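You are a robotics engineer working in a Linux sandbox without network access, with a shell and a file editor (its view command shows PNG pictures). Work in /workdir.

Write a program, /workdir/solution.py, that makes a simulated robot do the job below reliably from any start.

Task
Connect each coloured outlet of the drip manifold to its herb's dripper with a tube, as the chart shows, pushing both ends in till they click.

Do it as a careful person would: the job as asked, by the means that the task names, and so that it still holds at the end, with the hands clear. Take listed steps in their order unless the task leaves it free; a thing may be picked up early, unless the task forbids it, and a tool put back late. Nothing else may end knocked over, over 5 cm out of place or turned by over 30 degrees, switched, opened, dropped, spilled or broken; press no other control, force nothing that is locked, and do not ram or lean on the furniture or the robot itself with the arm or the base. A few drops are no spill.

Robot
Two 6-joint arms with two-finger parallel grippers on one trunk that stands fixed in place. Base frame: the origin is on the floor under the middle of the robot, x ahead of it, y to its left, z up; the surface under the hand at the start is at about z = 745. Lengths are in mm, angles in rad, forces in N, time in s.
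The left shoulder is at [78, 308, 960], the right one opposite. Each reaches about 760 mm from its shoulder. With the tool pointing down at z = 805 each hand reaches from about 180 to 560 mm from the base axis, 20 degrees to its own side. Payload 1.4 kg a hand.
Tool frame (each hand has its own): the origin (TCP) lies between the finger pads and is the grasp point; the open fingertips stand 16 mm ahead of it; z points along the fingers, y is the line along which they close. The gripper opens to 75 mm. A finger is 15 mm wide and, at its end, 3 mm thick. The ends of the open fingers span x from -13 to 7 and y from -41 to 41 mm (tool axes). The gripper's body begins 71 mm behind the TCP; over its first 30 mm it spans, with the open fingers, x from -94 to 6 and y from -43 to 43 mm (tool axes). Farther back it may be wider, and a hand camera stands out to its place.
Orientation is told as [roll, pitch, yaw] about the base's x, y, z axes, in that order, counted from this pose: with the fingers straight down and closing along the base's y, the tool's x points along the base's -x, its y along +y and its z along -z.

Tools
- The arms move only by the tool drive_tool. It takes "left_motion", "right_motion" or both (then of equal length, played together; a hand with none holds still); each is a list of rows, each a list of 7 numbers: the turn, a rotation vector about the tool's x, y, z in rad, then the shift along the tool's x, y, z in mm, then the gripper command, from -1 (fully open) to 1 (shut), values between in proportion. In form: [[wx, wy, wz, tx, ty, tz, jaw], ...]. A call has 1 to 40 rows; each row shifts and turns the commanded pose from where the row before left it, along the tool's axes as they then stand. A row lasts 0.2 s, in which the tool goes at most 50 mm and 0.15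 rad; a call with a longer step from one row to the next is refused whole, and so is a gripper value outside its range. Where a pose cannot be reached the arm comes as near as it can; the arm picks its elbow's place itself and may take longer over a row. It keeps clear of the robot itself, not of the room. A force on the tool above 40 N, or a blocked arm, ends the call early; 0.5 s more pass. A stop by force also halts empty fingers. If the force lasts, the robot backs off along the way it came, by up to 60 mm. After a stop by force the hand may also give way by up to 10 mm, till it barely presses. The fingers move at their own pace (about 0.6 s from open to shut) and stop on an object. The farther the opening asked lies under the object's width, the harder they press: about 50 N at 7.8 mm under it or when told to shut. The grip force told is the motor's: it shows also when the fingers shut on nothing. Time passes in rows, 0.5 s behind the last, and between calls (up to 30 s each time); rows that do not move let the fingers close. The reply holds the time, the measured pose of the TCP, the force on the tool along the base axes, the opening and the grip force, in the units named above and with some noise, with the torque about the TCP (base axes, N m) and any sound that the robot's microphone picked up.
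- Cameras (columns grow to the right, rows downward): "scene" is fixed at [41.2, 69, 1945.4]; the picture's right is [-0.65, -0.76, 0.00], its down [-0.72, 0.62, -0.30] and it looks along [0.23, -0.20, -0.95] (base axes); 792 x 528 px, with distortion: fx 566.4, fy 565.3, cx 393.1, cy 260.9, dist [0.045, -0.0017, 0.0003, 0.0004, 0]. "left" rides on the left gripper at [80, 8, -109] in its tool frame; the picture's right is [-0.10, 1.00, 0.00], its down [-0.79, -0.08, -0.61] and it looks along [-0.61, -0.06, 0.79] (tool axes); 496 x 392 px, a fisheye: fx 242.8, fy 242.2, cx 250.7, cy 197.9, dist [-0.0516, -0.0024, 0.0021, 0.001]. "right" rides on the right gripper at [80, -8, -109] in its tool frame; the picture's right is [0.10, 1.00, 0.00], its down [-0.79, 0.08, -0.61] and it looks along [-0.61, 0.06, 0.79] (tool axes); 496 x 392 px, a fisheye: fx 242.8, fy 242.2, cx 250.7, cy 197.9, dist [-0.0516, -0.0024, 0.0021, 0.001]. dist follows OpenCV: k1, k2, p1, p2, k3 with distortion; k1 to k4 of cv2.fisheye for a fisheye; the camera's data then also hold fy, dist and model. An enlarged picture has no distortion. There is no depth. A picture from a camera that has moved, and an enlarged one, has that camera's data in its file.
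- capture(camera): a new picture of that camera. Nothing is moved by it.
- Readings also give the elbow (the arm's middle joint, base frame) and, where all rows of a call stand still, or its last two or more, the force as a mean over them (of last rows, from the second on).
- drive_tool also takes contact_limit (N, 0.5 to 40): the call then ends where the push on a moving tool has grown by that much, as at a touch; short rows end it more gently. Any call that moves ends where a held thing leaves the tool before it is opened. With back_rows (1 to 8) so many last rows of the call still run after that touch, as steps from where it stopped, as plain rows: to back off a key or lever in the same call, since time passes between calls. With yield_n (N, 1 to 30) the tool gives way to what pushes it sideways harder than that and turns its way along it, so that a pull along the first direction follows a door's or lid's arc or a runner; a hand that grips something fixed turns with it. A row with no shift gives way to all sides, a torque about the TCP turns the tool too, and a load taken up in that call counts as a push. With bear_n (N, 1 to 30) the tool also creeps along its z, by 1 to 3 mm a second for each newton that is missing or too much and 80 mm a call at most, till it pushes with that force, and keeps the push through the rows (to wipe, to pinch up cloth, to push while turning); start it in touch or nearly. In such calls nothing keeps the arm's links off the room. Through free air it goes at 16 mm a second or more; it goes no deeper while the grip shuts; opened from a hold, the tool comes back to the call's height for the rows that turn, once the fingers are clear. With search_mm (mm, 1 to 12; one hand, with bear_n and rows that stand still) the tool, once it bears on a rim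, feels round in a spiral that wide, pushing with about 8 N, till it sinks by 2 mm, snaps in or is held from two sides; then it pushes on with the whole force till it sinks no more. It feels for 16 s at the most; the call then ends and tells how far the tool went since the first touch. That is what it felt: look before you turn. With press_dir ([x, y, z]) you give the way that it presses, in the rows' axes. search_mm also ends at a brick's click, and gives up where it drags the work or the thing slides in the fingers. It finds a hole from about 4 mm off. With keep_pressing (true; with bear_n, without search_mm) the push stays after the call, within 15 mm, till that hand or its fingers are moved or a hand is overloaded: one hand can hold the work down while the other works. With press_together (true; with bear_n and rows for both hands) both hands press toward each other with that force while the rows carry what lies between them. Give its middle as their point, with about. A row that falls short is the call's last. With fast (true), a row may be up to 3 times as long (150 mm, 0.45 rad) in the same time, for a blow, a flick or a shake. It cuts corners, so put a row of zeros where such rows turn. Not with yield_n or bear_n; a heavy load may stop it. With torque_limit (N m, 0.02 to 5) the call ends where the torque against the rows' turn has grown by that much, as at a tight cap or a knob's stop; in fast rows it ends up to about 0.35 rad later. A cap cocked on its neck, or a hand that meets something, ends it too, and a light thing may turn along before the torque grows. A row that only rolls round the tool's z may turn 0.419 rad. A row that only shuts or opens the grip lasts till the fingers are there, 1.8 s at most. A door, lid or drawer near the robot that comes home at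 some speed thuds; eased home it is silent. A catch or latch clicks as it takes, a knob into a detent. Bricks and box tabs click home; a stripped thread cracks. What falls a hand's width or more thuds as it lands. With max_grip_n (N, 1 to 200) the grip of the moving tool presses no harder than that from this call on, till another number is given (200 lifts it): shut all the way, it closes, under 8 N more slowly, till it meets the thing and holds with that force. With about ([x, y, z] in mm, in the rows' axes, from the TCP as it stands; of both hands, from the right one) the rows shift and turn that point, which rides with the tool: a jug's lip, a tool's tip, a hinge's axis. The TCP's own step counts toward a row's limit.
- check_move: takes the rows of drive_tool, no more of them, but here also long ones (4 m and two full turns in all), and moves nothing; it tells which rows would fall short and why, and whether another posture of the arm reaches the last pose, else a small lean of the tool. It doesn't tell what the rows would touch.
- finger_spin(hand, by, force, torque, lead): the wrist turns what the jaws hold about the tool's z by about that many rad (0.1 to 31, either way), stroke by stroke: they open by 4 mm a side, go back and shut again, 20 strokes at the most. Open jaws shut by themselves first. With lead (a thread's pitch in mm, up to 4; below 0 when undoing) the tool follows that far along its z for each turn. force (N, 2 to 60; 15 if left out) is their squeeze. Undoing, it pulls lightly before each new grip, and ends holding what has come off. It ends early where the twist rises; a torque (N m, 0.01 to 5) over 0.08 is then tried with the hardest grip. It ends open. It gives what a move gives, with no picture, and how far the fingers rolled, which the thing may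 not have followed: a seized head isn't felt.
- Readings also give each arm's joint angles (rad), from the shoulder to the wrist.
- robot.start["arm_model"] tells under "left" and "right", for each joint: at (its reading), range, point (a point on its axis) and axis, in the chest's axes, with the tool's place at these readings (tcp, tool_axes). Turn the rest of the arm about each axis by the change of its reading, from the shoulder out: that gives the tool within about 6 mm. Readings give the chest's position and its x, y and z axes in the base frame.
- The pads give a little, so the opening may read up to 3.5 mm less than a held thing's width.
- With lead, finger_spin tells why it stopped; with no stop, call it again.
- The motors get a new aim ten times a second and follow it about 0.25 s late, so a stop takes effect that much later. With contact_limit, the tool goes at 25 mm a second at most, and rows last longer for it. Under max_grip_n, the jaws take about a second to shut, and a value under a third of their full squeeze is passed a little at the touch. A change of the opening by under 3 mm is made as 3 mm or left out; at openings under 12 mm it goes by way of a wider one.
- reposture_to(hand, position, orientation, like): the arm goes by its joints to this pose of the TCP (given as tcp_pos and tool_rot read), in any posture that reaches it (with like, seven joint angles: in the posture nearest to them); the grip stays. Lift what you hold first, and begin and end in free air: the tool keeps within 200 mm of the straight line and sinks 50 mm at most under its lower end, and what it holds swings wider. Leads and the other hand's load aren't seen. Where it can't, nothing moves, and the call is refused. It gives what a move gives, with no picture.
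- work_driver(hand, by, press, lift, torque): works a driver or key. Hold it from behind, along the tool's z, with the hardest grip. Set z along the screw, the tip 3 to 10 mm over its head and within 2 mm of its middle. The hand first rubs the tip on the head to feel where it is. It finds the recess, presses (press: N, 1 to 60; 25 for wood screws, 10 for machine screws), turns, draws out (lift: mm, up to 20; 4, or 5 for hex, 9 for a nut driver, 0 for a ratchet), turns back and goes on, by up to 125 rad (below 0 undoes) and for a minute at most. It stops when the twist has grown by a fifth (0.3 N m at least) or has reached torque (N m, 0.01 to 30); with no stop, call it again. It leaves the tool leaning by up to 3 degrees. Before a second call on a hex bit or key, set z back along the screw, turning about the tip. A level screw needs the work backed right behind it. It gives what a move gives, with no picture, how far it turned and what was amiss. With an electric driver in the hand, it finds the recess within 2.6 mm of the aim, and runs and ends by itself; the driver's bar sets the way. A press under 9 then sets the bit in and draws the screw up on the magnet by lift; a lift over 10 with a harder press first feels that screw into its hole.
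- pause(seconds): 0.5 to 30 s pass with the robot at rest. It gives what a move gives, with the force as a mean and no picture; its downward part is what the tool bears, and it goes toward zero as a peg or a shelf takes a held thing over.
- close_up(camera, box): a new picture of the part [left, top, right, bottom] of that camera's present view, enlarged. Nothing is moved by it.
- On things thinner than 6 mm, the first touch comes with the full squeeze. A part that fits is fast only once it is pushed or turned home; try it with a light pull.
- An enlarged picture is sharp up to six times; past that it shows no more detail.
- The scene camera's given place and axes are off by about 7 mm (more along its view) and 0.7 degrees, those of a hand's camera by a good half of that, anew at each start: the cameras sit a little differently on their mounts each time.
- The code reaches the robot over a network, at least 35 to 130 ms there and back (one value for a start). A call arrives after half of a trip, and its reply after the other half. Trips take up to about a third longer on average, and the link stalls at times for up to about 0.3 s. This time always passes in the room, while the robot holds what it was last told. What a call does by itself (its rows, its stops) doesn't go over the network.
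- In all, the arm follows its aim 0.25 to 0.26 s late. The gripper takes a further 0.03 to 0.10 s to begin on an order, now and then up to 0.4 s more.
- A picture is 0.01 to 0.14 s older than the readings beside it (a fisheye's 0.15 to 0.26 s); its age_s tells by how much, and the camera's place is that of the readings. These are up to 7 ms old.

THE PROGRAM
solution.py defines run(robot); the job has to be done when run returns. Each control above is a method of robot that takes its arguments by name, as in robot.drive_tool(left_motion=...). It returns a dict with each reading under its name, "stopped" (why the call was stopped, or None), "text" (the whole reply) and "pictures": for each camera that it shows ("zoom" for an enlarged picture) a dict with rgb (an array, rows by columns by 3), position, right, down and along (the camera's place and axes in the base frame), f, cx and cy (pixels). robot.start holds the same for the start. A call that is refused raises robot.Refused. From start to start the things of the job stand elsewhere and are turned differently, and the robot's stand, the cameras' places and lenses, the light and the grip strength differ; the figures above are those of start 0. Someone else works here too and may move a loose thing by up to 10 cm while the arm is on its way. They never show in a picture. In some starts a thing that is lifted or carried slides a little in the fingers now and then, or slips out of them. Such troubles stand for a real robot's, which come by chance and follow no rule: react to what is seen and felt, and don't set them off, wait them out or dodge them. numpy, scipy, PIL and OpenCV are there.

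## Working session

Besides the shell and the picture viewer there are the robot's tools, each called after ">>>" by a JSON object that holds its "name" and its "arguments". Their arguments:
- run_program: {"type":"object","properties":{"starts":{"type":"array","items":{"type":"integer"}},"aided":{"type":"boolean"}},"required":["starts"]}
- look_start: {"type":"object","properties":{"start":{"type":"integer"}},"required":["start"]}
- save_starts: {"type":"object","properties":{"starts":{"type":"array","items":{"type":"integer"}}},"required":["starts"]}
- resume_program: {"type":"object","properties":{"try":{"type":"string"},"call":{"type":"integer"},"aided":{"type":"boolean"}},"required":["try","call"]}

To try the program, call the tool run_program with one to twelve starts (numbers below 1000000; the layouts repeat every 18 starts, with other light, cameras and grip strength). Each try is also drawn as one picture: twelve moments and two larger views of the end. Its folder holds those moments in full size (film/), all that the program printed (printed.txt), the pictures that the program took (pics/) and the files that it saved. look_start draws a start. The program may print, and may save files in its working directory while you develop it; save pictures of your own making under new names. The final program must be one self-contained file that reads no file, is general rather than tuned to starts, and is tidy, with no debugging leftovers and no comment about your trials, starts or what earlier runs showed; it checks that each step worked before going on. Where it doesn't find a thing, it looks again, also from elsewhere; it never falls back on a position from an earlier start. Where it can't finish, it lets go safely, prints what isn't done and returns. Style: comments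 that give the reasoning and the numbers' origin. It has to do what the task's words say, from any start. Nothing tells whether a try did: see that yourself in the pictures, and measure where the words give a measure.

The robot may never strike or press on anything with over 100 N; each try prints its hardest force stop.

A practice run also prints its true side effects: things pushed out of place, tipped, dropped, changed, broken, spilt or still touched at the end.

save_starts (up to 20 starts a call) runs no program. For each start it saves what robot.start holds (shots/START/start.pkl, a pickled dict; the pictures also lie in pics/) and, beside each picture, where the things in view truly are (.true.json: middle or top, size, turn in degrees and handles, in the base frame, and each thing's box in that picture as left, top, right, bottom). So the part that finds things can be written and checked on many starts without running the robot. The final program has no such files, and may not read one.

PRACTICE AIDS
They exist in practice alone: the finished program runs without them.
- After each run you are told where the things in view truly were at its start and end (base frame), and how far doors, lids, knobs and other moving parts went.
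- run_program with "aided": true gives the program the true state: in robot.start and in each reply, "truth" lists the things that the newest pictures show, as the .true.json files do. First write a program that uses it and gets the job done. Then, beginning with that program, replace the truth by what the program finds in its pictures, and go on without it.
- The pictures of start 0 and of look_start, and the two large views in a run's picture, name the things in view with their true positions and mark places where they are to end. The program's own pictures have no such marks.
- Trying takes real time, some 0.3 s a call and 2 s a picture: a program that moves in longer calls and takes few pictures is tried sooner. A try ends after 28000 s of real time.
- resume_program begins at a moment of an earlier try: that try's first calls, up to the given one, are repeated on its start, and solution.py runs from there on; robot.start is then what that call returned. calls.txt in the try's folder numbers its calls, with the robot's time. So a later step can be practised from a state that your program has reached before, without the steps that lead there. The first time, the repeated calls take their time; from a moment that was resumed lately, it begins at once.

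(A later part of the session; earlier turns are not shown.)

```bash
cd /workdir; wc -l src/*.py exp.py; grep -n '\\\\' src/k_job.py; cat mk.sh; cat exp.py
```

```text
  128 src/a_geom.py
   74 src/b_cam.py
  104 src/c_fit.py
  140 src/d_rig.py
  258 src/e_conn.py
  236 src/f_arm.py
   96 src/g_room.py
  204 src/h_plan.py
  319 src/i_steps.py
  225 src/k_job.py
   33 src/z_dbg.py
   10 exp.py
 1827 total
124:            return max(0., norm(out) - 270) / 25 + max(0., 170 - norm(out)) / 120 + 2 * lay_there_before \\
cd /workdir; cat src/[a-y]_*.py src/z_dbg.py exp.py > solution.py; python -m py_compile solution.py
MAX_TROUBLES=3
M=[1,0,4,2,3,6,5]
def run(robot):
    robot=Spy(robot)
    try:
        J=Job(robot); J.survey()
        print('rig',J.room.calibration.state[:3],[J.rig.inverse()(c.t)[:2] for c in J.loose])
        J.connect_all([(o,7+d) for o,d in enumerate(M)])
        J.park(J.working); robot.film()
    finally: save_log()
```

```bash
cd /workdir; cat src/a_geom.py src/b_cam.py src/c_fit.py
```

```text
import functools
import itertools

import cv2
import numpy as np
from PIL import Image, ImageDraw, ImageFont
from scipy.optimize import linear_sum_assignment
from scipy.spatial.transform import Rotation

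EX, EY, UP = np.eye(3)
DEG = np.pi / 180
HANDS = ('left', 'right')


# ---------------------------------------------------------------- geometry

def unit(v):
    v = np.asarray(v, float)
    return v / (np.linalg.norm(v, axis=-1, keepdims=True) + 1e-12)


def norm(v):
    return float(np.linalg.norm(v))


def cross(a, b):
    """Cross product of two plain vectors (numpy's own is slow for these)."""
    return np.array([a[1] * b[2] - a[2] * b[1], a[2] * b[0] - a[0] * b[2], a[0] * b[1] - a[1] * b[0]])


def rot(v):
    """Rotation matrix of a rotation vector."""
    angle = norm(v)
    x, y, z = np.asarray(v, float) / (angle + 1e-15)
    k = np.array([[0, -z, y], [z, 0, -x], [-y, x, 0]])
    return np.eye(3) + np.sin(angle) * k + (1 - np.cos(angle)) * k @ k


def rotvec(R):
    return Rotation.from_matrix(R).as_rotvec()


def angle_between(a, b):
    return float(np.arctan2(norm(cross(a, b)), np.dot(a, b)))


def turn_onto(a, b):
    """The least rotation that takes direction a to direction b."""
    return rot(unit(cross(a, b)) * angle_between(a, b))


def heading(azimuth):
    return np.array([np.cos(azimuth), np.sin(azimuth), 0.])


def azimuth_of(v):
    return float(np.arctan2(v[1], v[0]))


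def wrap(angle):
    return (angle + np.pi) % (2 * np.pi) - np.pi


def tool_axes(yaw, lean=0.):
    """Tool pointing down with its camera behind the heading yaw; lean swings the fingertips toward that heading."""
    return rot(UP * yaw) @ rot(-EY * lean) @ np.diag([-1., 1., -1.])


# ---------------------------------------------------------------- arm kinematics

JOINTS = [0, 1, 3, 4, 5, 6]                  # the third of the seven readings is a joint that this arm lacks
WRIST = np.array([-44., 0., -166.5])         # where the last two axes meet, in tool axes (from arm_model)
SHOULDER_OUT, UPPER_ARM, FOREARM, FOREARM_RISE, WRIST_LINK = 20., 264., 245., 60., 73.7   # from arm_model


class Kinematics:
    """One arm: base turn, three parallel pitch joints, wrist swing and wrist roll."""

    def __init__(self, start, hand):
        model = start['arm_model'][hand]
        self.base = np.array(start['chest position']) + [*model['point'][0][:2], model['point'][1][2]]
        self.side = -np.sign(model['axis'][0][2])          # the two arms are mirror images
        self.low, self.high = np.array(model['range'])[JOINTS].T

    def chain(self, q):
        """TCP, tool axes, and a point on each joint's axis with that axis."""
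        out = heading(-self.side * q[0])
        across = cross(UP, out)
        link = lambda a: np.sin(a) * out + np.cos(a) * UP
        shoulder = self.base + SHOULDER_OUT * out
        elbow = shoulder + UPPER_ARM * link(q[1])
        pitch = elbow + FOREARM * link(q[1] + q[2]) + FOREARM_RISE * link(q[1] + q[2] - np.pi / 2)
        last, swing = link(q[1] + q[2] + q[3]), link(q[1] + q[2] + q[3] - np.pi / 2)
        wrist = pitch + WRIST_LINK * last
        z = rot(swing * self.side * (q[4] - np.pi / 2)) @ last
        x = rot(-z * self.side * q[5]) @ -swing
        R = np.stack([x, cross(z, x), z], 1)
        points = np.array([self.base, shoulder, elbow, pitch, wrist, wrist])
        axes = np.array([-self.side * UP, across, across, across, self.side * swing, -self.side * z])
        return wrist - R @ WRIST, R, points, axes

    def pose(self, q):
        return self.chain(q)[:2]

    def joints(self, p, R):
        """Joint angles for a tool pose, elbow up; None if it is too far away."""
        wrist = p + R @ WRIST - self.base
        azimuth = azimuth_of(wrist)
        out = heading(azimuth)
        x, z = R[:, 0], R[:, 2]
        total = np.arctan2(z @ out, z[2]) % (2 * np.pi)
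        last = np.sin(total) * out + np.cos(total) * UP
        swing = -np.cos(total) * out + np.sin(total) * UP
        pitch = wrist - WRIST_LINK * last - SHOULDER_OUT * out
        reach, fore = norm(pitch), np.hypot(FOREARM, FOREARM_RISE)
        bend = (reach ** 2 - UPPER_ARM ** 2 - fore ** 2) / (2 * UPPER_ARM * fore)
        if abs(bend) >= 1:
            return None
        bend = np.arccos(bend)
        shoulder = np.arctan2(pitch @ out, pitch[2]) - np.arctan2(fore * np.sin(bend), UPPER_ARM + fore * np.cos(bend))
        elbow = bend + np.arctan2(FOREARM_RISE, FOREARM)
        return np.array([-self.side * azimuth, shoulder, elbow, total - shoulder - elbow,
                         np.pi / 2 + self.side * np.arctan2(cross(last, z) @ swing, last @ z),
                         -self.side * np.arctan2(cross(-swing, x) @ z, -swing @ x)])

    def margin(self, q):
        """How far (rad) the nearest joint stays from its limit; a nearly straight elbow counts as a limit."""
        return float(min(np.min(q - self.low), np.min(self.high - q), q[2] - 0.5))


# ---------------------------------------------------------------- pictures

class View:
    """A picture with its camera's place, axes and lens."""

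    def __init__(self, picture):
        self.rgb = np.ascontiguousarray(picture['rgb'])
        self.position = np.array(picture['position'], float)
        u, _, vt = np.linalg.svd(np.stack([picture[k] for k in ('right', 'down', 'along')], 1))
        self.axes = u @ vt
        self.focal = np.array([picture['f'], picture.get('fy', picture['f'])], float)
        self.centre = np.array([picture['cx'], picture['cy']], float)
        self.dist = np.array(picture['dist'], float) if 'dist' in picture else None
        self.fisheye = picture.get('model') == 'fisheye'
        self.size = np.array(self.rgb.shape[1::-1])
        self.soft = cv2.GaussianBlur(self.rgb.astype(np.float32), (0, 0), 0.7)

    def project(self, points):
        local = (np.asarray(points, float) - self.position) @ self.axes
        xy, z, d = local[..., :2], local[..., 2:], self.dist
        if self.fisheye:
            r = np.linalg.norm(xy, axis=-1, keepdims=True) + 1e-9
            t = np.minimum(np.arctan2(r, z), 1.6)
            xy = xy / r * t * (1 + t ** 2 * (d[0] + t ** 2 * (d[1] + t ** 2 * (d[2] + t ** 2 * d[3]))))
        else:
            xy = xy / np.maximum(z, 1.)
            if d is not None:
                r2 = np.minimum((xy ** 2).sum(-1, keepdims=True), 2.)
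                xy = xy * (1 + r2 * (d[0] + r2 * d[1]) + 2 * (xy @ d[[3, 2]])[..., None]) + r2 * d[[3, 2]]
        return xy * self.focal + self.centre

    def rays(self, pixels):
        xy = (np.atleast_2d(pixels) - self.centre) / self.focal
        if self.dist is not None:
            undo = cv2.fisheye.undistortPoints if self.fisheye else cv2.undistortPoints
            xy = undo(xy[:, None], np.eye(3), self.dist).reshape(-1, 2)
        return unit(np.c_[xy, np.ones(len(xy))] @ self.axes.T)

    def on_level(self, pixels, z):
        """Where the rays of these pixels meet the level plane at height z."""
        rays = self.rays(pixels)
        return self.position + rays * (z - self.position[2]) / np.minimum(rays[:, 2:], -1e-3)

    def shows(self, points, border=3):
        """Which points fall inside the picture; a fisheye is black beyond about 63 degrees off its axis."""
        pixels = self.project(points)
        ahead = unit(np.asarray(points, float) - self.position) @ self.axes[:, 2] > np.cos(61 * DEG)
        return ahead & np.all((pixels >= border) & (pixels <= self.size - 1 - border), -1)

    def pixels_per_mm(self, point):
        return self.focal[0] / norm(point - self.position)

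    def box_around(self, points, border):
        """A square part of the picture that holds the points with border mm to spare."""
        points = np.atleast_2d(points)
        pixels = self.project(points)
        half = np.ptp(pixels, axis=0).max() / 2 + border * self.pixels_per_mm(points.mean(0))
        half = np.clip(half, self.size[0] / 14, self.size[1] / 2 - 1)      # past six times, zoom shows nothing more
        middle = np.clip((pixels.min(0) + pixels.max(0)) / 2, half, self.size - half)
        return [int(x) for x in (*(middle - half), *(middle + half))]

    def sample(self, pixels, image=None):
        grid = np.asarray(pixels, np.float32)
        flat = grid if grid.ndim == 3 else grid.reshape(-1, 1, 2)
        out = cv2.remap(self.soft if image is None else image, flat, None, cv2.INTER_LINEAR,
                        borderMode=cv2.BORDER_REPLICATE)
        return out.reshape(grid.shape[:-1] + out.shape[2:])

    def flatten(self, corner, right, down, columns, rows, image=None):
        """A plane seen square-on: right and down are the steps in mm from one pixel to the next."""
        i, j = np.meshgrid(np.arange(columns), np.arange(rows))
        return self.sample(self.project(corner + i[..., None] * right + j[..., None] * down), image)


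# ---------------------------------------------------------------- fitting known shapes to edges

class Pose:
    """A rigid placement: world = R @ own + t."""

    def __init__(self, t, R=np.eye(3)):
        self.t, self.R = np.array(t, float), np.array(R, float)

    def __call__(self, points):
        return np.asarray(points, float) @ self.R.T + self.t

    def __matmul__(self, other):
        return Pose(self(other.t), self.R @ other.R)

    def inverse(self):
        return Pose(-self.R.T @ self.t, self.R.T)

    def nudged(self, step, pivot):
        """Shifted by step[:3] and turned by step[3:] about the pivot."""
        Q = rot(step[3:])
        return Pose(pivot + Q @ (self.t - pivot) + step[:3], Q @ self.R)

    @property
    def z(self):
        return self.R[:, 2]


def raised(pose, by):
    return Pose(pose.t + UP * by, pose.R)


def pixel_rates(view, points, pivot):
    """Pixels moved by each point for each of the six parts of a nudge: shape (points, 2, 6)."""
    pixels = view.project(points)
    moves = [e + 0 * points for e in np.eye(3)] + [np.cross(e, points - pivot) for e in np.eye(3)]
    sizes = [1e-2] * 3 + [1e-4] * 3
    return np.stack([(view.project(points + s * m) - pixels) / s for s, m in zip(sizes, moves)], -1)


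def edge_normals(view, points, tangents):
    pixels = view.project(points)
    along = unit(view.project(points + 0.05 * tangents) - pixels)
    return pixels, np.stack([along[:, 1], -along[:, 0]], 1)


def find_edges(view, pixels, normals, reach, gate=None):
    """The best colour step along each normal within reach: its offset in pixels and a weight from 0 to 1."""
    step = 0.5 if reach < 4 else 1.
    d = np.arange(-np.ceil(reach / step) - 4, np.ceil(reach / step) + 5) * step
    line = pixels[:, None] + d[None, :, None] * normals[:, None]
    side = np.stack([-normals[:, 1], normals[:, 0]], 1)[:, None]
    colours = (view.sample(line - side) + view.sample(line) + view.sample(line + side)) / 3
    before, after = colours[:, 3:-5], colours[:, 5:-3]
    contrast = np.linalg.norm(after - before, axis=2) / step / (np.linalg.norm(after + before, axis=2) / 2 + 40)
    d = d[4:-4]
    score = np.sqrt(contrast) * np.exp(-0.5 * (d / reach) ** 2)
    if gate is not None:
        score = score * gate(colours[:, :-8], colours[:, 8:])
    score[:, 1:-1] *= (contrast[:, 1:-1] >= contrast[:, :-2]) & (contrast[:, 1:-1] > contrast[:, 2:])
    i, k = score[:, 1:-1].argmax(1) + 1, np.arange(len(pixels))
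    a, b, c = contrast[k, i - 1], contrast[k, i], contrast[k, i + 1]
    offset = d[i] + step * np.clip(0.5 * (a - c) / (a - 2 * b + c - 1e-9), -0.5, 0.5)
    return offset, np.clip((score[k, i] - 0.12) / 0.15, 0, 1)


def fit_edges(views, outline, pose, pivot, firmness, reaches, anchor=None):
    """Nudges pose till the shape's edges lie on the pictures' edges.

    outline(view, pose) gives groups of points, tangents, weights and a colour gate; firmness is the 6 x 6
    information with which the pose is tied to anchor. Returns the pose, the share of edge points that fit, and the information gained.
    """
    anchor = anchor or pose
    for reach in reaches:
        rates, offsets, weights, full = [], [], [], 1e-9
        for view in views:
            for points, tangents, weight, gate in outline(view, pose):
                seen = view.shows(points) & (weight > 0)
                if seen.any():
                    pixels, normals = edge_normals(view, points[seen], tangents[seen])
                    offset, strength = find_edges(view, pixels, normals, reach, gate)
                    rates.append(np.einsum('ni,nij->nj', normals, pixel_rates(view, points[seen], pivot)))
                    offsets.append(offset)
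                    weights.append(strength * weight[seen])
                    full += weight[seen].sum()
        if not rates:
            return pose, 0., np.zeros((6, 6))
        rates, offsets, weights = (np.concatenate(x) for x in (rates, offsets, weights))
        back = anchor @ pose.inverse()
        pull = firmness @ np.r_[back(pivot) - pivot, rotvec(back.R)]
        step = np.zeros(6)
        for scale in np.maximum(reach / np.array([1, 2, 3, 4]), 0.5):
            trust = weights / (1 + ((offsets - rates @ step) / scale) ** 2) ** 1.5
            gained = (rates.T * trust) @ rates
            step = np.linalg.solve(firmness + gained, pull + (rates.T * trust) @ offsets)
        pose = pose.nudged(step, pivot)
    close = np.abs(offsets - rates @ step) < max(0.8, reach / 2.5)
    return pose, float((weights * close).sum() / full), gained


def spread(shift, turn):
    """Information of a pose that is known to shift (mm) and turn (degrees), each one number or three."""
    return np.diag(1 / np.r_[np.ones(3) * shift, np.ones(3) * np.multiply(turn, DEG)] ** 2)
```

```bash
cd /workdir; cat src/d_rig.py src/e_conn.py
```

```text
# ---------------------------------------------------------------- manifold and planter

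# Sizes of the parts, measured in pictures from the hand cameras. The rig's own frame has its origin on the table
# under the middle outlet and x toward the planter.
TABLE = 745.
COUNT = 7
OUTLET_PITCH, OUTLET_TOP = 56., 52.
DRIPPER_PITCH, DRIPPER_TOP, DRIPPER_BACK = 74., 100., 105.
SOCKET_SIZES = [(12.3, 14.)] * COUNT + [(11.5, 16.6)] * COUNT      # radius and height
SOCKETS = np.array([[0, OUTLET_PITCH * (3 - i), OUTLET_TOP] for i in range(COUNT)] +
                   [[DRIPPER_BACK, DRIPPER_PITCH * (3 - i), DRIPPER_TOP] for i in range(COUNT)])


def socket_edges(eye, index, n):
    """Points and tangents on the visible edges of an upright socket, all in the rig's frame, and their weights."""
    top, (radius, height) = SOCKETS[index], SOCKET_SIZES[index]
    toward = eye - top
    facing = azimuth_of(toward)
    graze = np.arccos(min(1., radius / np.hypot(toward[0], toward[1])))
    angles = np.r_[(np.arange(n) + 0.5) * 2 * np.pi / n - np.pi, np.linspace(-0.85, 0.85, n // 3) * graze]
    drop = np.r_[np.zeros(n), np.full(n // 3, height)]
    weight = np.r_[np.where(np.abs(angles[:n]) < graze, 0.6, 1.), np.full(n // 3, float(graze > 0.5))]
    sides = max(1, n // 10)
    angles = np.r_[angles, [graze] * sides, [-graze] * sides]
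    drop = np.r_[drop, np.tile((np.arange(sides) + 0.5) / sides * height, 2)]
    weight = np.r_[weight, np.full(2 * sides, float(graze > 0.8))]
    out = np.stack([np.cos(facing + angles), np.sin(facing + angles), 0 * angles], 1)
    tangents = np.cross(UP, out)
    tangents[-2 * sides:] = UP
    return top + radius * out - drop[:, None] * UP, tangents, weight


def rig_outline(which, hidden=None):
    def outline(view, pose):
        eye = pose.inverse()(view.position)
        parts = [socket_edges(eye, i, int(np.clip(20 * view.pixels_per_mm(pose(SOCKETS[i])), 12, 70)))
                 for i in which]
        points, tangents, weights = (np.concatenate(x) for x in zip(*parts))
        points = pose(points)
        return [(points, tangents @ pose.R.T, weights * ~hidden(view, points) if hidden else weights, None)]
    return outline


def socket_matches(view, slopes, pose, index, reach):
    """Shifts in the picture, up to reach pixels, at which a socket's outline lies on edges, with their merits."""
    points, tangents, weights = socket_edges(pose.inverse()(view.position), index, 24)
    pixels, normals = edge_normals(view, pose(points), tangents @ pose.R.T)
    size = 2 * reach + 1
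    total = np.zeros((size, size), np.float32)
    for pixel, normal, weight in zip(pixels, normals, weights):
        direction = int(round(azimuth_of(normal) / np.pi * len(slopes))) % len(slopes)
        total += weight * cv2.getRectSubPix(slopes[direction], (size, size), tuple(map(float, pixel)))
    total /= weights.sum()
    rows, columns = np.nonzero((total >= cv2.dilate(total, np.ones((5, 5)))) & (total > 0.3))
    best = np.argsort(-total[rows, columns])[:6]
    return [(np.array([columns[k] - reach, rows[k] - reach], float), float(total[rows[k], columns[k]])) for k in best]


def edge_slopes(view):
    """For eight directions, how clearly each pixel lies on an edge across that direction (0 to 1)."""
    image = np.log(view.soft + 25)
    dx, dy = cv2.Sobel(image, cv2.CV_32F, 1, 0) / 8, cv2.Sobel(image, cv2.CV_32F, 0, 1) / 8
    whole = np.sqrt((dx ** 2 + dy ** 2).sum(2)) + 1e-6
    slopes = []
    for angle in np.arange(8) * np.pi / 8:
        part = np.linalg.norm(float(np.cos(angle)) * dx + float(np.sin(angle)) * dy, axis=2)
        slopes.append(cv2.GaussianBlur((part / whole) ** 4 * whole / (whole + 0.04), (0, 0), 0.7))
    return slopes


def locate_rig(view, guess, shift, turn, hidden=None):
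    """The rig's pose in a hand camera's picture, from a guess good to shift (mm) and turn (degrees about the camera).

    The sockets are matched one after the other, each match narrowing where the next may lie; the best chains are
    kept. Returns the pose, the matched sockets and the information gained, or None with fewer than four matches.
    """
    tops = guess(SOCKETS)
    usable = view.shows(tops, 0) & (unit(view.position - tops) @ guess.z > 0.15)
    if hidden:
        usable &= ~hidden(view, tops)
    rates = pixel_rates(view, tops, view.position)
    slopes = edge_slopes(view)
    prior = np.linalg.inv(spread(shift, turn))
    chains = [(0., np.zeros(6), prior, [])]
    for i in sorted(np.flatnonzero(usable), key=lambda i: norm(tops[i] - view.position)):
        J = rates[i]
        reach = int(np.clip(2.8 * np.sqrt(np.diag(J @ prior @ J.T).max()) + 2, 4, 60))
        matches = socket_matches(view, slopes, guess, i, reach)
        grown = list(chains)
        for merit, mean, cover, used in chains:
            doubt = J @ cover @ J.T + np.eye(2) * (0.8 + 0.04 * norm(J @ mean)) ** 2
            inverse = np.linalg.inv(doubt)
            gain = cover @ J.T @ inverse
            for offset, quality in matches:
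                miss = offset - J @ mean
                worth = 22 * (quality - 0.25) - 0.5 * miss @ inverse @ miss - 0.5 * np.log(np.linalg.det(doubt))
                if worth > -2:
                    grown.append((merit + worth, mean + gain @ miss, cover - gain @ J @ cover, used + [i]))
        chains = sorted(grown, key=lambda chain: -chain[0])[:40]
    _, mean, _, used = chains[0]
    if len(used) < 4:
        return None
    pose, _, gained = fit_edges([view], rig_outline(used, hidden), guess.nudged(mean, view.position), view.position,
                                spread(shift, turn), (3, 2, 1.5), guess)
    return pose, used, gained


def shifted(image, dx, dy):
    return cv2.warpAffine(image, np.float32([[1, 0, dx], [0, 1, dy]]), image.shape[1::-1],
                          flags=cv2.INTER_LINEAR | cv2.WARP_INVERSE_MAP)


def search_rig(view):
    """The rig's pose from an overview, as two rows of seven evenly spaced discs, and how clear they are."""
    corner, cell = np.array([100., -700., TABLE]), 2.

    def discs(height):
        plan = view.flatten(corner + UP * height, cell * EX, cell * EY, 300, 700)
        plan = cv2.GaussianBlur(np.log(plan + 12), (0, 0), 1.5)
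        ring = lambda mm, n: np.stack([shifted(plan, *(mm / cell * heading(a))[:2]) for a in np.arange(n) * 2 * np.pi / n])
        face, around = ring(6.6, 8), ring(21, 12)
        colour = face.mean(0)
        steps = np.linalg.norm(around - colour, axis=3) * (0.3 + 0.7 * (around.max(3) < colour.max(2) + 0.1))
        rough = np.linalg.norm(face - colour, axis=3).mean(0)
        return np.sqrt(np.clip(np.sort(steps, axis=0)[2:8].mean(0) - 1.5 * rough, 0, None))

    def row(likeness, pitch, yaw):
        at = lambda k: shifted(likeness, *(k * pitch / cell * heading(yaw + np.pi / 2))[:2])
        return np.mean([at(k) for k in range(-3, 4)], 0) - 0.5 * np.mean([at(k + 0.5) for k in range(-4, 4)], 0)

    outlets, drippers, best = discs(OUTLET_TOP), discs(DRIPPER_TOP), (-np.inf, None)
    for yaw in np.arange(-12, 13) * DEG:
        behind = cv2.dilate(row(drippers, DRIPPER_PITCH, yaw), np.ones((5, 5), np.uint8))
        total = row(outlets, OUTLET_PITCH, yaw) + shifted(behind, *(DRIPPER_BACK / cell * heading(yaw))[:2])
        j, i = np.unravel_index(total.argmax(), total.shape)
        if total[j, i] > best[0]:
            best = float(total[j, i]), Pose(corner + cell * np.array([i, j, 0]), rot(UP * yaw))
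    return best[1], best[0]


# ---------------------------------------------------------------- tube connectors

# A connector's own frame has its origin in the middle of the teal body's front face and z along the spigot.
BODY_RADIUS, BODY_STRAIGHT, BODY_LENGTH, TAIL_RADIUS = 6.85, 22.7, 30.7, 4.1
SPIGOT_RADIUS, SPIGOT_LENGTH, TIP_RADIUS = 2.15, 10., 1.3
TIP, TAIL = np.array([[0, 0, SPIGOT_LENGTH], [0, 0, -BODY_LENGTH]])


def tealness(rgb):
    """0 to 1. Green and blue are about equal and red is well under them; leaves and the outlets fail one or both."""
    r, g, b = rgb[..., 0], rgb[..., 1], rgb[..., 2]
    return np.clip(((np.minimum(g, b) - r - 0.7 * np.abs(g - b)) / (np.maximum(g, b) + 12) - 0.06) / 0.22, 0, 1)


def coolness(rgb):
    """0 to 1, for teal that mirrors warm surroundings too: a hue from 140 to 205 degrees with some saturation."""
    r, g, b = rgb[..., 0], rgb[..., 1], rgb[..., 2]
    lead = np.minimum(1.3 * (b - r) - 0.3 * (g - r), 2. * (g - r) - (b - r))
    return np.clip((np.minimum(2 * lead, np.maximum(g, b) - r) / (np.maximum(g, b) + 12) - 0.03) / 0.14, 0, 1)


def teal_inside(inner, outer):
    """Gate for the body's edge. Its rim may be just greener than the table, and nearly black between the fingers."""
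    green = lambda rgb: (rgb[..., 1] - rgb[..., 0]) / (rgb.max(-1) + 12)
    greener = np.clip((green(inner) - green(outer) - 0.05) / 0.15, 0, 1) * (green(inner) > -0.02)
    shaded = dark_inside(inner, outer) * np.clip((70 - inner.max(-1)) / 25, 0, 1)
    return np.max([np.clip(coolness(inner) / 0.6, 0, 1), 0.8 * greener, 0.8 * shaded], 0) * (1 - 0.9 * tealness(outer))


def dark_inside(inner, outer):
    return np.clip((outer.max(-1) / (inner.max(-1) + 8) - 1.1) / 0.4, 0, 1)


def is_faceted(back):
    """The body's middle is a prism, a little wider than its round ends and of varying width."""
    return (back > 3.2) & (back < 19.8)


def silhouette(eye, face, axis):
    """Points on the outline of the teal body with their outward normals; face and axis may be stacks of guesses.

    Also gives how far behind the face each point lies.
    """
    face, axis = face[..., None, :], axis[..., None, :]
    ray = unit(face - 12 * axis - eye)
    side = unit(np.cross(ray, axis))
    ahead = np.cross(side, ray)
    slant = (ahead * axis).sum(-1, keepdims=True)
    taper = np.arctan2(BODY_RADIUS - TAIL_RADIUS, BODY_LENGTH - BODY_STRAIGHT)
    cone = np.arccos(np.clip(-np.sin(taper) / slant, -1, 1))
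    squash = np.sqrt(np.maximum(1 - slant ** 2, 0.02))
    arc = lambda round_ring: np.arctan2(np.sin(round_ring) * squash, np.cos(round_ring))
    tail = np.arctan2(np.sin(cone), np.cos(cone) * squash)
    along = lambda values: np.reshape(values, (-1, 1)) + 0 * slant
    share = np.linspace(0.15, 0.85, 4)
    parts = [(arc(along(np.linspace(5, 80, 8) * DEG)), along(np.zeros(8))),
             (along(np.full(10, np.pi / 2)), along(np.linspace(1, BODY_STRAIGHT - 1, 10))),
             (cone + 0 * along(share), along(BODY_STRAIGHT + share * (BODY_LENGTH - BODY_STRAIGHT))),
             (arc(tail + (np.pi - tail) * along([0.1, 0.25])), along([BODY_LENGTH] * 2))]
    angle, back = (np.concatenate(x + x, -2) for x in zip(*parts))
    angle = angle * np.repeat([1., -1.], angle.shape[-2] // 2)[:, None]
    normals = np.cos(angle) * ahead + np.sin(angle) * side
    radius = np.interp(back, [BODY_STRAIGHT, BODY_LENGTH], [BODY_RADIUS, TAIL_RADIUS]) + 0.35 * is_faceted(back)
    radial = unit(normals - (normals * axis).sum(-1, keepdims=True) * axis)
    return face - back * axis + radius * radial, normals, back[..., 0]


def connector_outline(hidden=None, with_tip=True):
    def outline(view, pose):
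        points, normals, back = silhouette(view.position, pose.t, pose.z)
        ray = unit(pose.t - view.position)
        grazing = -0.4 < ray @ pose.z < 0      # the face then mirrors its surroundings and shows two rims
        weights = np.where(is_faceted(back) | (grazing & (back == 0)), 0.3, 1.)
        if hidden:
            weights = weights * ~hidden(view, points + normals)
        side = unit(cross(ray, pose.z))
        ahead = cross(side, ray)
        clear = BODY_RADIUS * max(0., ray @ pose.z) / (ahead @ pose.z) + 1      # the body hides the spigot's root
        along = np.r_[np.tile([5.5, 6.5, 7.5], 2), [SPIGOT_LENGTH] * 3]
        out = np.array([side] * 3 + [-side] * 3 + [ahead] * 3)
        end = TIP_RADIUS * unit(ahead - (ahead @ pose.z) * pose.z) + np.outer([-0.4, 0, 0.4], side)
        spigot = pose.t + along[:, None] * pose.z + np.vstack([SPIGOT_RADIUS * out[:6], end])
        return [(points, np.cross(ray, normals), weights, teal_inside),
                (spigot, np.cross(ray, out), 1. * (along > clear) * (with_tip | (along < SPIGOT_LENGTH)), dark_inside)]
    return outline


def turned_rightly(view, connector):
    """From -1 to 1. Tipped toward the camera or away, the outline is the same; but only then does the dark spigot
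    cover a part of the teal."""
    toward = unit(view.position - connector.t) @ connector.z
    point = connector([0, 0, 0.5 * BODY_RADIUS * abs(toward) / np.sqrt(1.001 - toward ** 2)])
    return float(np.clip(toward / 0.3, -1, 1) * (1 - 2 * tealness(view.sample(view.project(point)))))


def teal_match(view, teal, face, axis, margin, hidden=None):
    """For stacks of guesses: how teal the picture is just inside the outline and not just outside (at best 1)."""
    points, normals, _ = silhouette(view.position, face, axis)
    step = view.sample(view.project(points - margin * normals), teal) - view.sample(view.project(points + margin * normals), teal)
    weight = ~hidden(view, points + normals) if hidden else np.ones(step.shape)
    return (step * weight).sum(-1) / np.maximum(weight.sum(-1), 20)


def placed(face, axis):
    return Pose(face, turn_onto(-UP, axis) @ np.diag([-1., 1., -1.]))


def middle_of(connector):
    return connector([0, 0, -BODY_LENGTH / 2])


def tilt_of(connector):
    return angle_between(connector.z, -UP)


def resting_height(axis):
    """Height of the front face's middle over the table for a connector that leans on its spigot or lies flat."""
    down = np.clip(-axis[..., 2], 0, 1)
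    level = np.sqrt(1 - down ** 2)
    return np.maximum(BODY_RADIUS * level, SPIGOT_LENGTH * down + TIP_RADIUS * level)


def tube_behind(view, face, axis):
    """How much darker the picture is where the tube should leave than beyond the spigot's tip (-1 to 1)."""
    side = unit(np.cross(face - view.position, axis))

    def darkest(distances):
        line = face[..., None, :] + distances[:, None] * axis[..., None, :]
        strip = [view.sample(view.project(line + k * side[..., None, :])).max(-1) for k in (-2, 0, 2)]
        return np.min(strip, 0).mean(-1)

    behind, beyond = darkest(np.linspace(-52, -38, 4)), darkest(np.linspace(15, 24, 4))
    return (beyond - behind) / (beyond + behind + 10)


def teal_spots(view):
    """Pixels in the middle of teal patches about as big as a connector near the table; larger patches are split."""
    count, labels, stats, _ = cv2.connectedComponentsWithStats((tealness(view.soft) > 0.3).astype(np.uint8))
    spots = []
    for k in np.flatnonzero(stats[1:, cv2.CC_STAT_AREA] >= 6) + 1:
        pixels = np.argwhere(labels == k)[:, ::-1].astype(float)
        point = view.on_level(pixels.mean(0), TABLE + 10)[0]
        if not (0 < point[0] < 900 and abs(point[1]) < 900):
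            continue
        size = len(pixels) / view.pixels_per_mm(point) ** 2 / (2 * BODY_RADIUS * BODY_LENGTH)
        if 0.15 < size < 6:
            spots.append(pixels.mean(0))
        if 1.4 < size < 6:
            for direction in np.linalg.svd(pixels - pixels.mean(0), full_matrices=False)[2]:
                half = (pixels - pixels.mean(0)) @ direction > 0
                spots += [pixels[half].mean(0), pixels[~half].mean(0)]
    return spots


def directions(tilts, step):
    return np.array([np.sin(t) * heading(a) - np.cos(t) * UP for t in tilts for a in np.arange(0, 360, step) * DEG])


def best_cover(view, middles, axes):
    """Of these guesses, the connector that explains the teal best, and how well (at best about 1)."""
    faces = middles + 0.47 * BODY_LENGTH * axes
    scale = view.pixels_per_mm(middles[0])
    teal = cv2.GaussianBlur(np.maximum(tealness(view.soft), 0.7 * coolness(view.soft)), (0, 0), max(0.5, 0.8 * scale))
    merit = teal_match(view, teal, faces, axes, max(2., 1.3 / scale)) + 0.3 * tube_behind(view, faces, axes)
    best = merit.argmax()
    return placed(faces[best], axes[best]), float(merit[best])


def connector_on_table(view, spot):
    """The connector at a teal patch, given that it lies on the table or leans on it with its spigot."""
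    axes = directions(np.arange(20, 91, 10) * DEG, 10)
    heights = TABLE + resting_height(axes) - 0.47 * BODY_LENGTH * axes[:, 2]
    return best_cover(view, view.on_level(np.tile(spot, (len(axes), 1)), heights[:, None]), axes)


def connectors_aloft(view, spot):
    """Guesses at several distances for a connector that rests on something else or hangs on its tube."""
    axes = directions(np.arange(0, 136, 15) * DEG, 15)
    lowest = view.on_level(spot, TABLE + 10)[0]
    guesses = [best_cover(view, np.tile(lowest + share * (view.position - lowest), (len(axes), 1)), axes)
               for share in np.arange(0, 0.6, 0.1)]
    return [guess for guess, _ in sorted(guesses, key=lambda guess: -guess[1])[:3]]


def is_on_table(connector):
    return abs(connector.t[2] - TABLE - resting_height(connector.z)) < 6 and connector.z[2] < 0.2


def refine_resting(view, connector, hidden, aloft=False):
    """Edge fit of a connector outside the hand. A picture tells its distance poorly, so on the table the height of
    its resting point is kept near: the tip's if it leans on that, else the middle's."""
    leaning = connector.z[2] < -0.15
    pivot = connector(TIP) if leaning else middle_of(connector)
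    level = unit(cross(UP, connector.z))
    firmness = spread([8, 8, 1.5], 20)
    firmness[3:, 3:] += np.outer(level, level) / ((15 if leaning else 4) * DEG) ** 2
    reaches = np.maximum(np.array([4., 3., 2., 1.2, 0.7, 0.5]) * view.pixels_per_mm(pivot), 1.5)
    return fit_edges([view], connector_outline(hidden), connector, pivot, spread(20, 25) if aloft else firmness, reaches)[:2]


def fits_in(view, hidden, guesses=()):
    """Edge fits, each with its merit, of these guesses and of all teal patches in an enlarged picture."""
    def fit(guess, aloft):
        found, quality = refine_resting(view, guess, hidden, aloft)
        return found, quality + 0.1 * (turned_rightly(view, found) - aloft - 1)

    fits = [fit(guess, not is_on_table(guess)) for guess in guesses]
    for spot in teal_spots(view):
        fits.append(fit(connector_on_table(view, spot)[0], False))
        if fits[-1][1] < 0.55:
            fits += [fit(guess, True) for guess in connectors_aloft(view, spot)]
    return fits


PINCH = np.array([-1., 0., 8.])      # middle of the pads' hold in tool axes: a lightly held connector turns about it
OVERHANG = 15.                       # from there to the connector's face, so that the face clears the fingertips


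def held_as(slant, overhang=OVERHANG):
    """A held connector in tool axes; slant is the angle from the tool's z to the spigot, toward the camera."""
    axis = np.array([np.sin(slant), 0, np.cos(slant)])
    return placed(PINCH + overhang * axis, axis)


def slant_of(held):
    return float(np.arctan2(held.z[0], held.z[2]))


def overhang_of(held):
    return float((held.t - PINCH) @ held.z)


def search_held(view, tool, hidden):
    """For each range of slants, the way of sitting between the pads in which the connector covers the teal best."""
    slant, overhang, aside = (x.ravel() for x in np.meshgrid(np.arange(0, 130, 6) * DEG, np.arange(6, 25, 2.), [-3, 0, 3]))
    axes = np.c_[np.sin(slant), 0 * slant, np.cos(slant)]
    faces = PINCH + overhang[:, None] * axes + aside[:, None] * np.cross(EY, axes)
    teal = cv2.GaussianBlur(coolness(view.soft), (0, 0), 0.8 * view.pixels_per_mm(tool.t))
    merit = teal_match(view, teal, tool(faces), axes @ tool.R.T, 1.5, hidden)
    best = [(merit - (np.abs(slant / DEG - middle) > 10)).argmax() for middle in range(10, 120, 18)]
    return [placed(faces[i], axes[i]) for i in best]


def refine_held(view, tool, guesses, hidden, with_tip):
    """Edge fit of the connector between the pads, from several guesses of which the first is the likeliest.

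    Returns it in tool axes, with its fit.
    """
    axes = np.kron(np.eye(2), tool.R)
    firmness = axes @ spread([2.5, 1., 2.5], [1.5, 12, 1.5]) @ axes.T      # the pads leave it free in their plane only
    reaches = np.array([2.5, 1.5, 0.8, 0.5, 0.35]) * view.pixels_per_mm(tool.t)
    outline = connector_outline(hidden, with_tip)
    fits = [fit_edges([view], outline, tool @ guess, tool(PINCH), firmness, reaches)[:2] for guess in guesses]
    surprise = lambda c: angle_between(c.z, tool.R @ guesses[0].z) / 4
    best, quality = max(fits, key=lambda fit: fit[1] + 0.1 * turned_rightly(view, fit[0]) - surprise(fit[0]))
    return tool.inverse() @ best, quality
```

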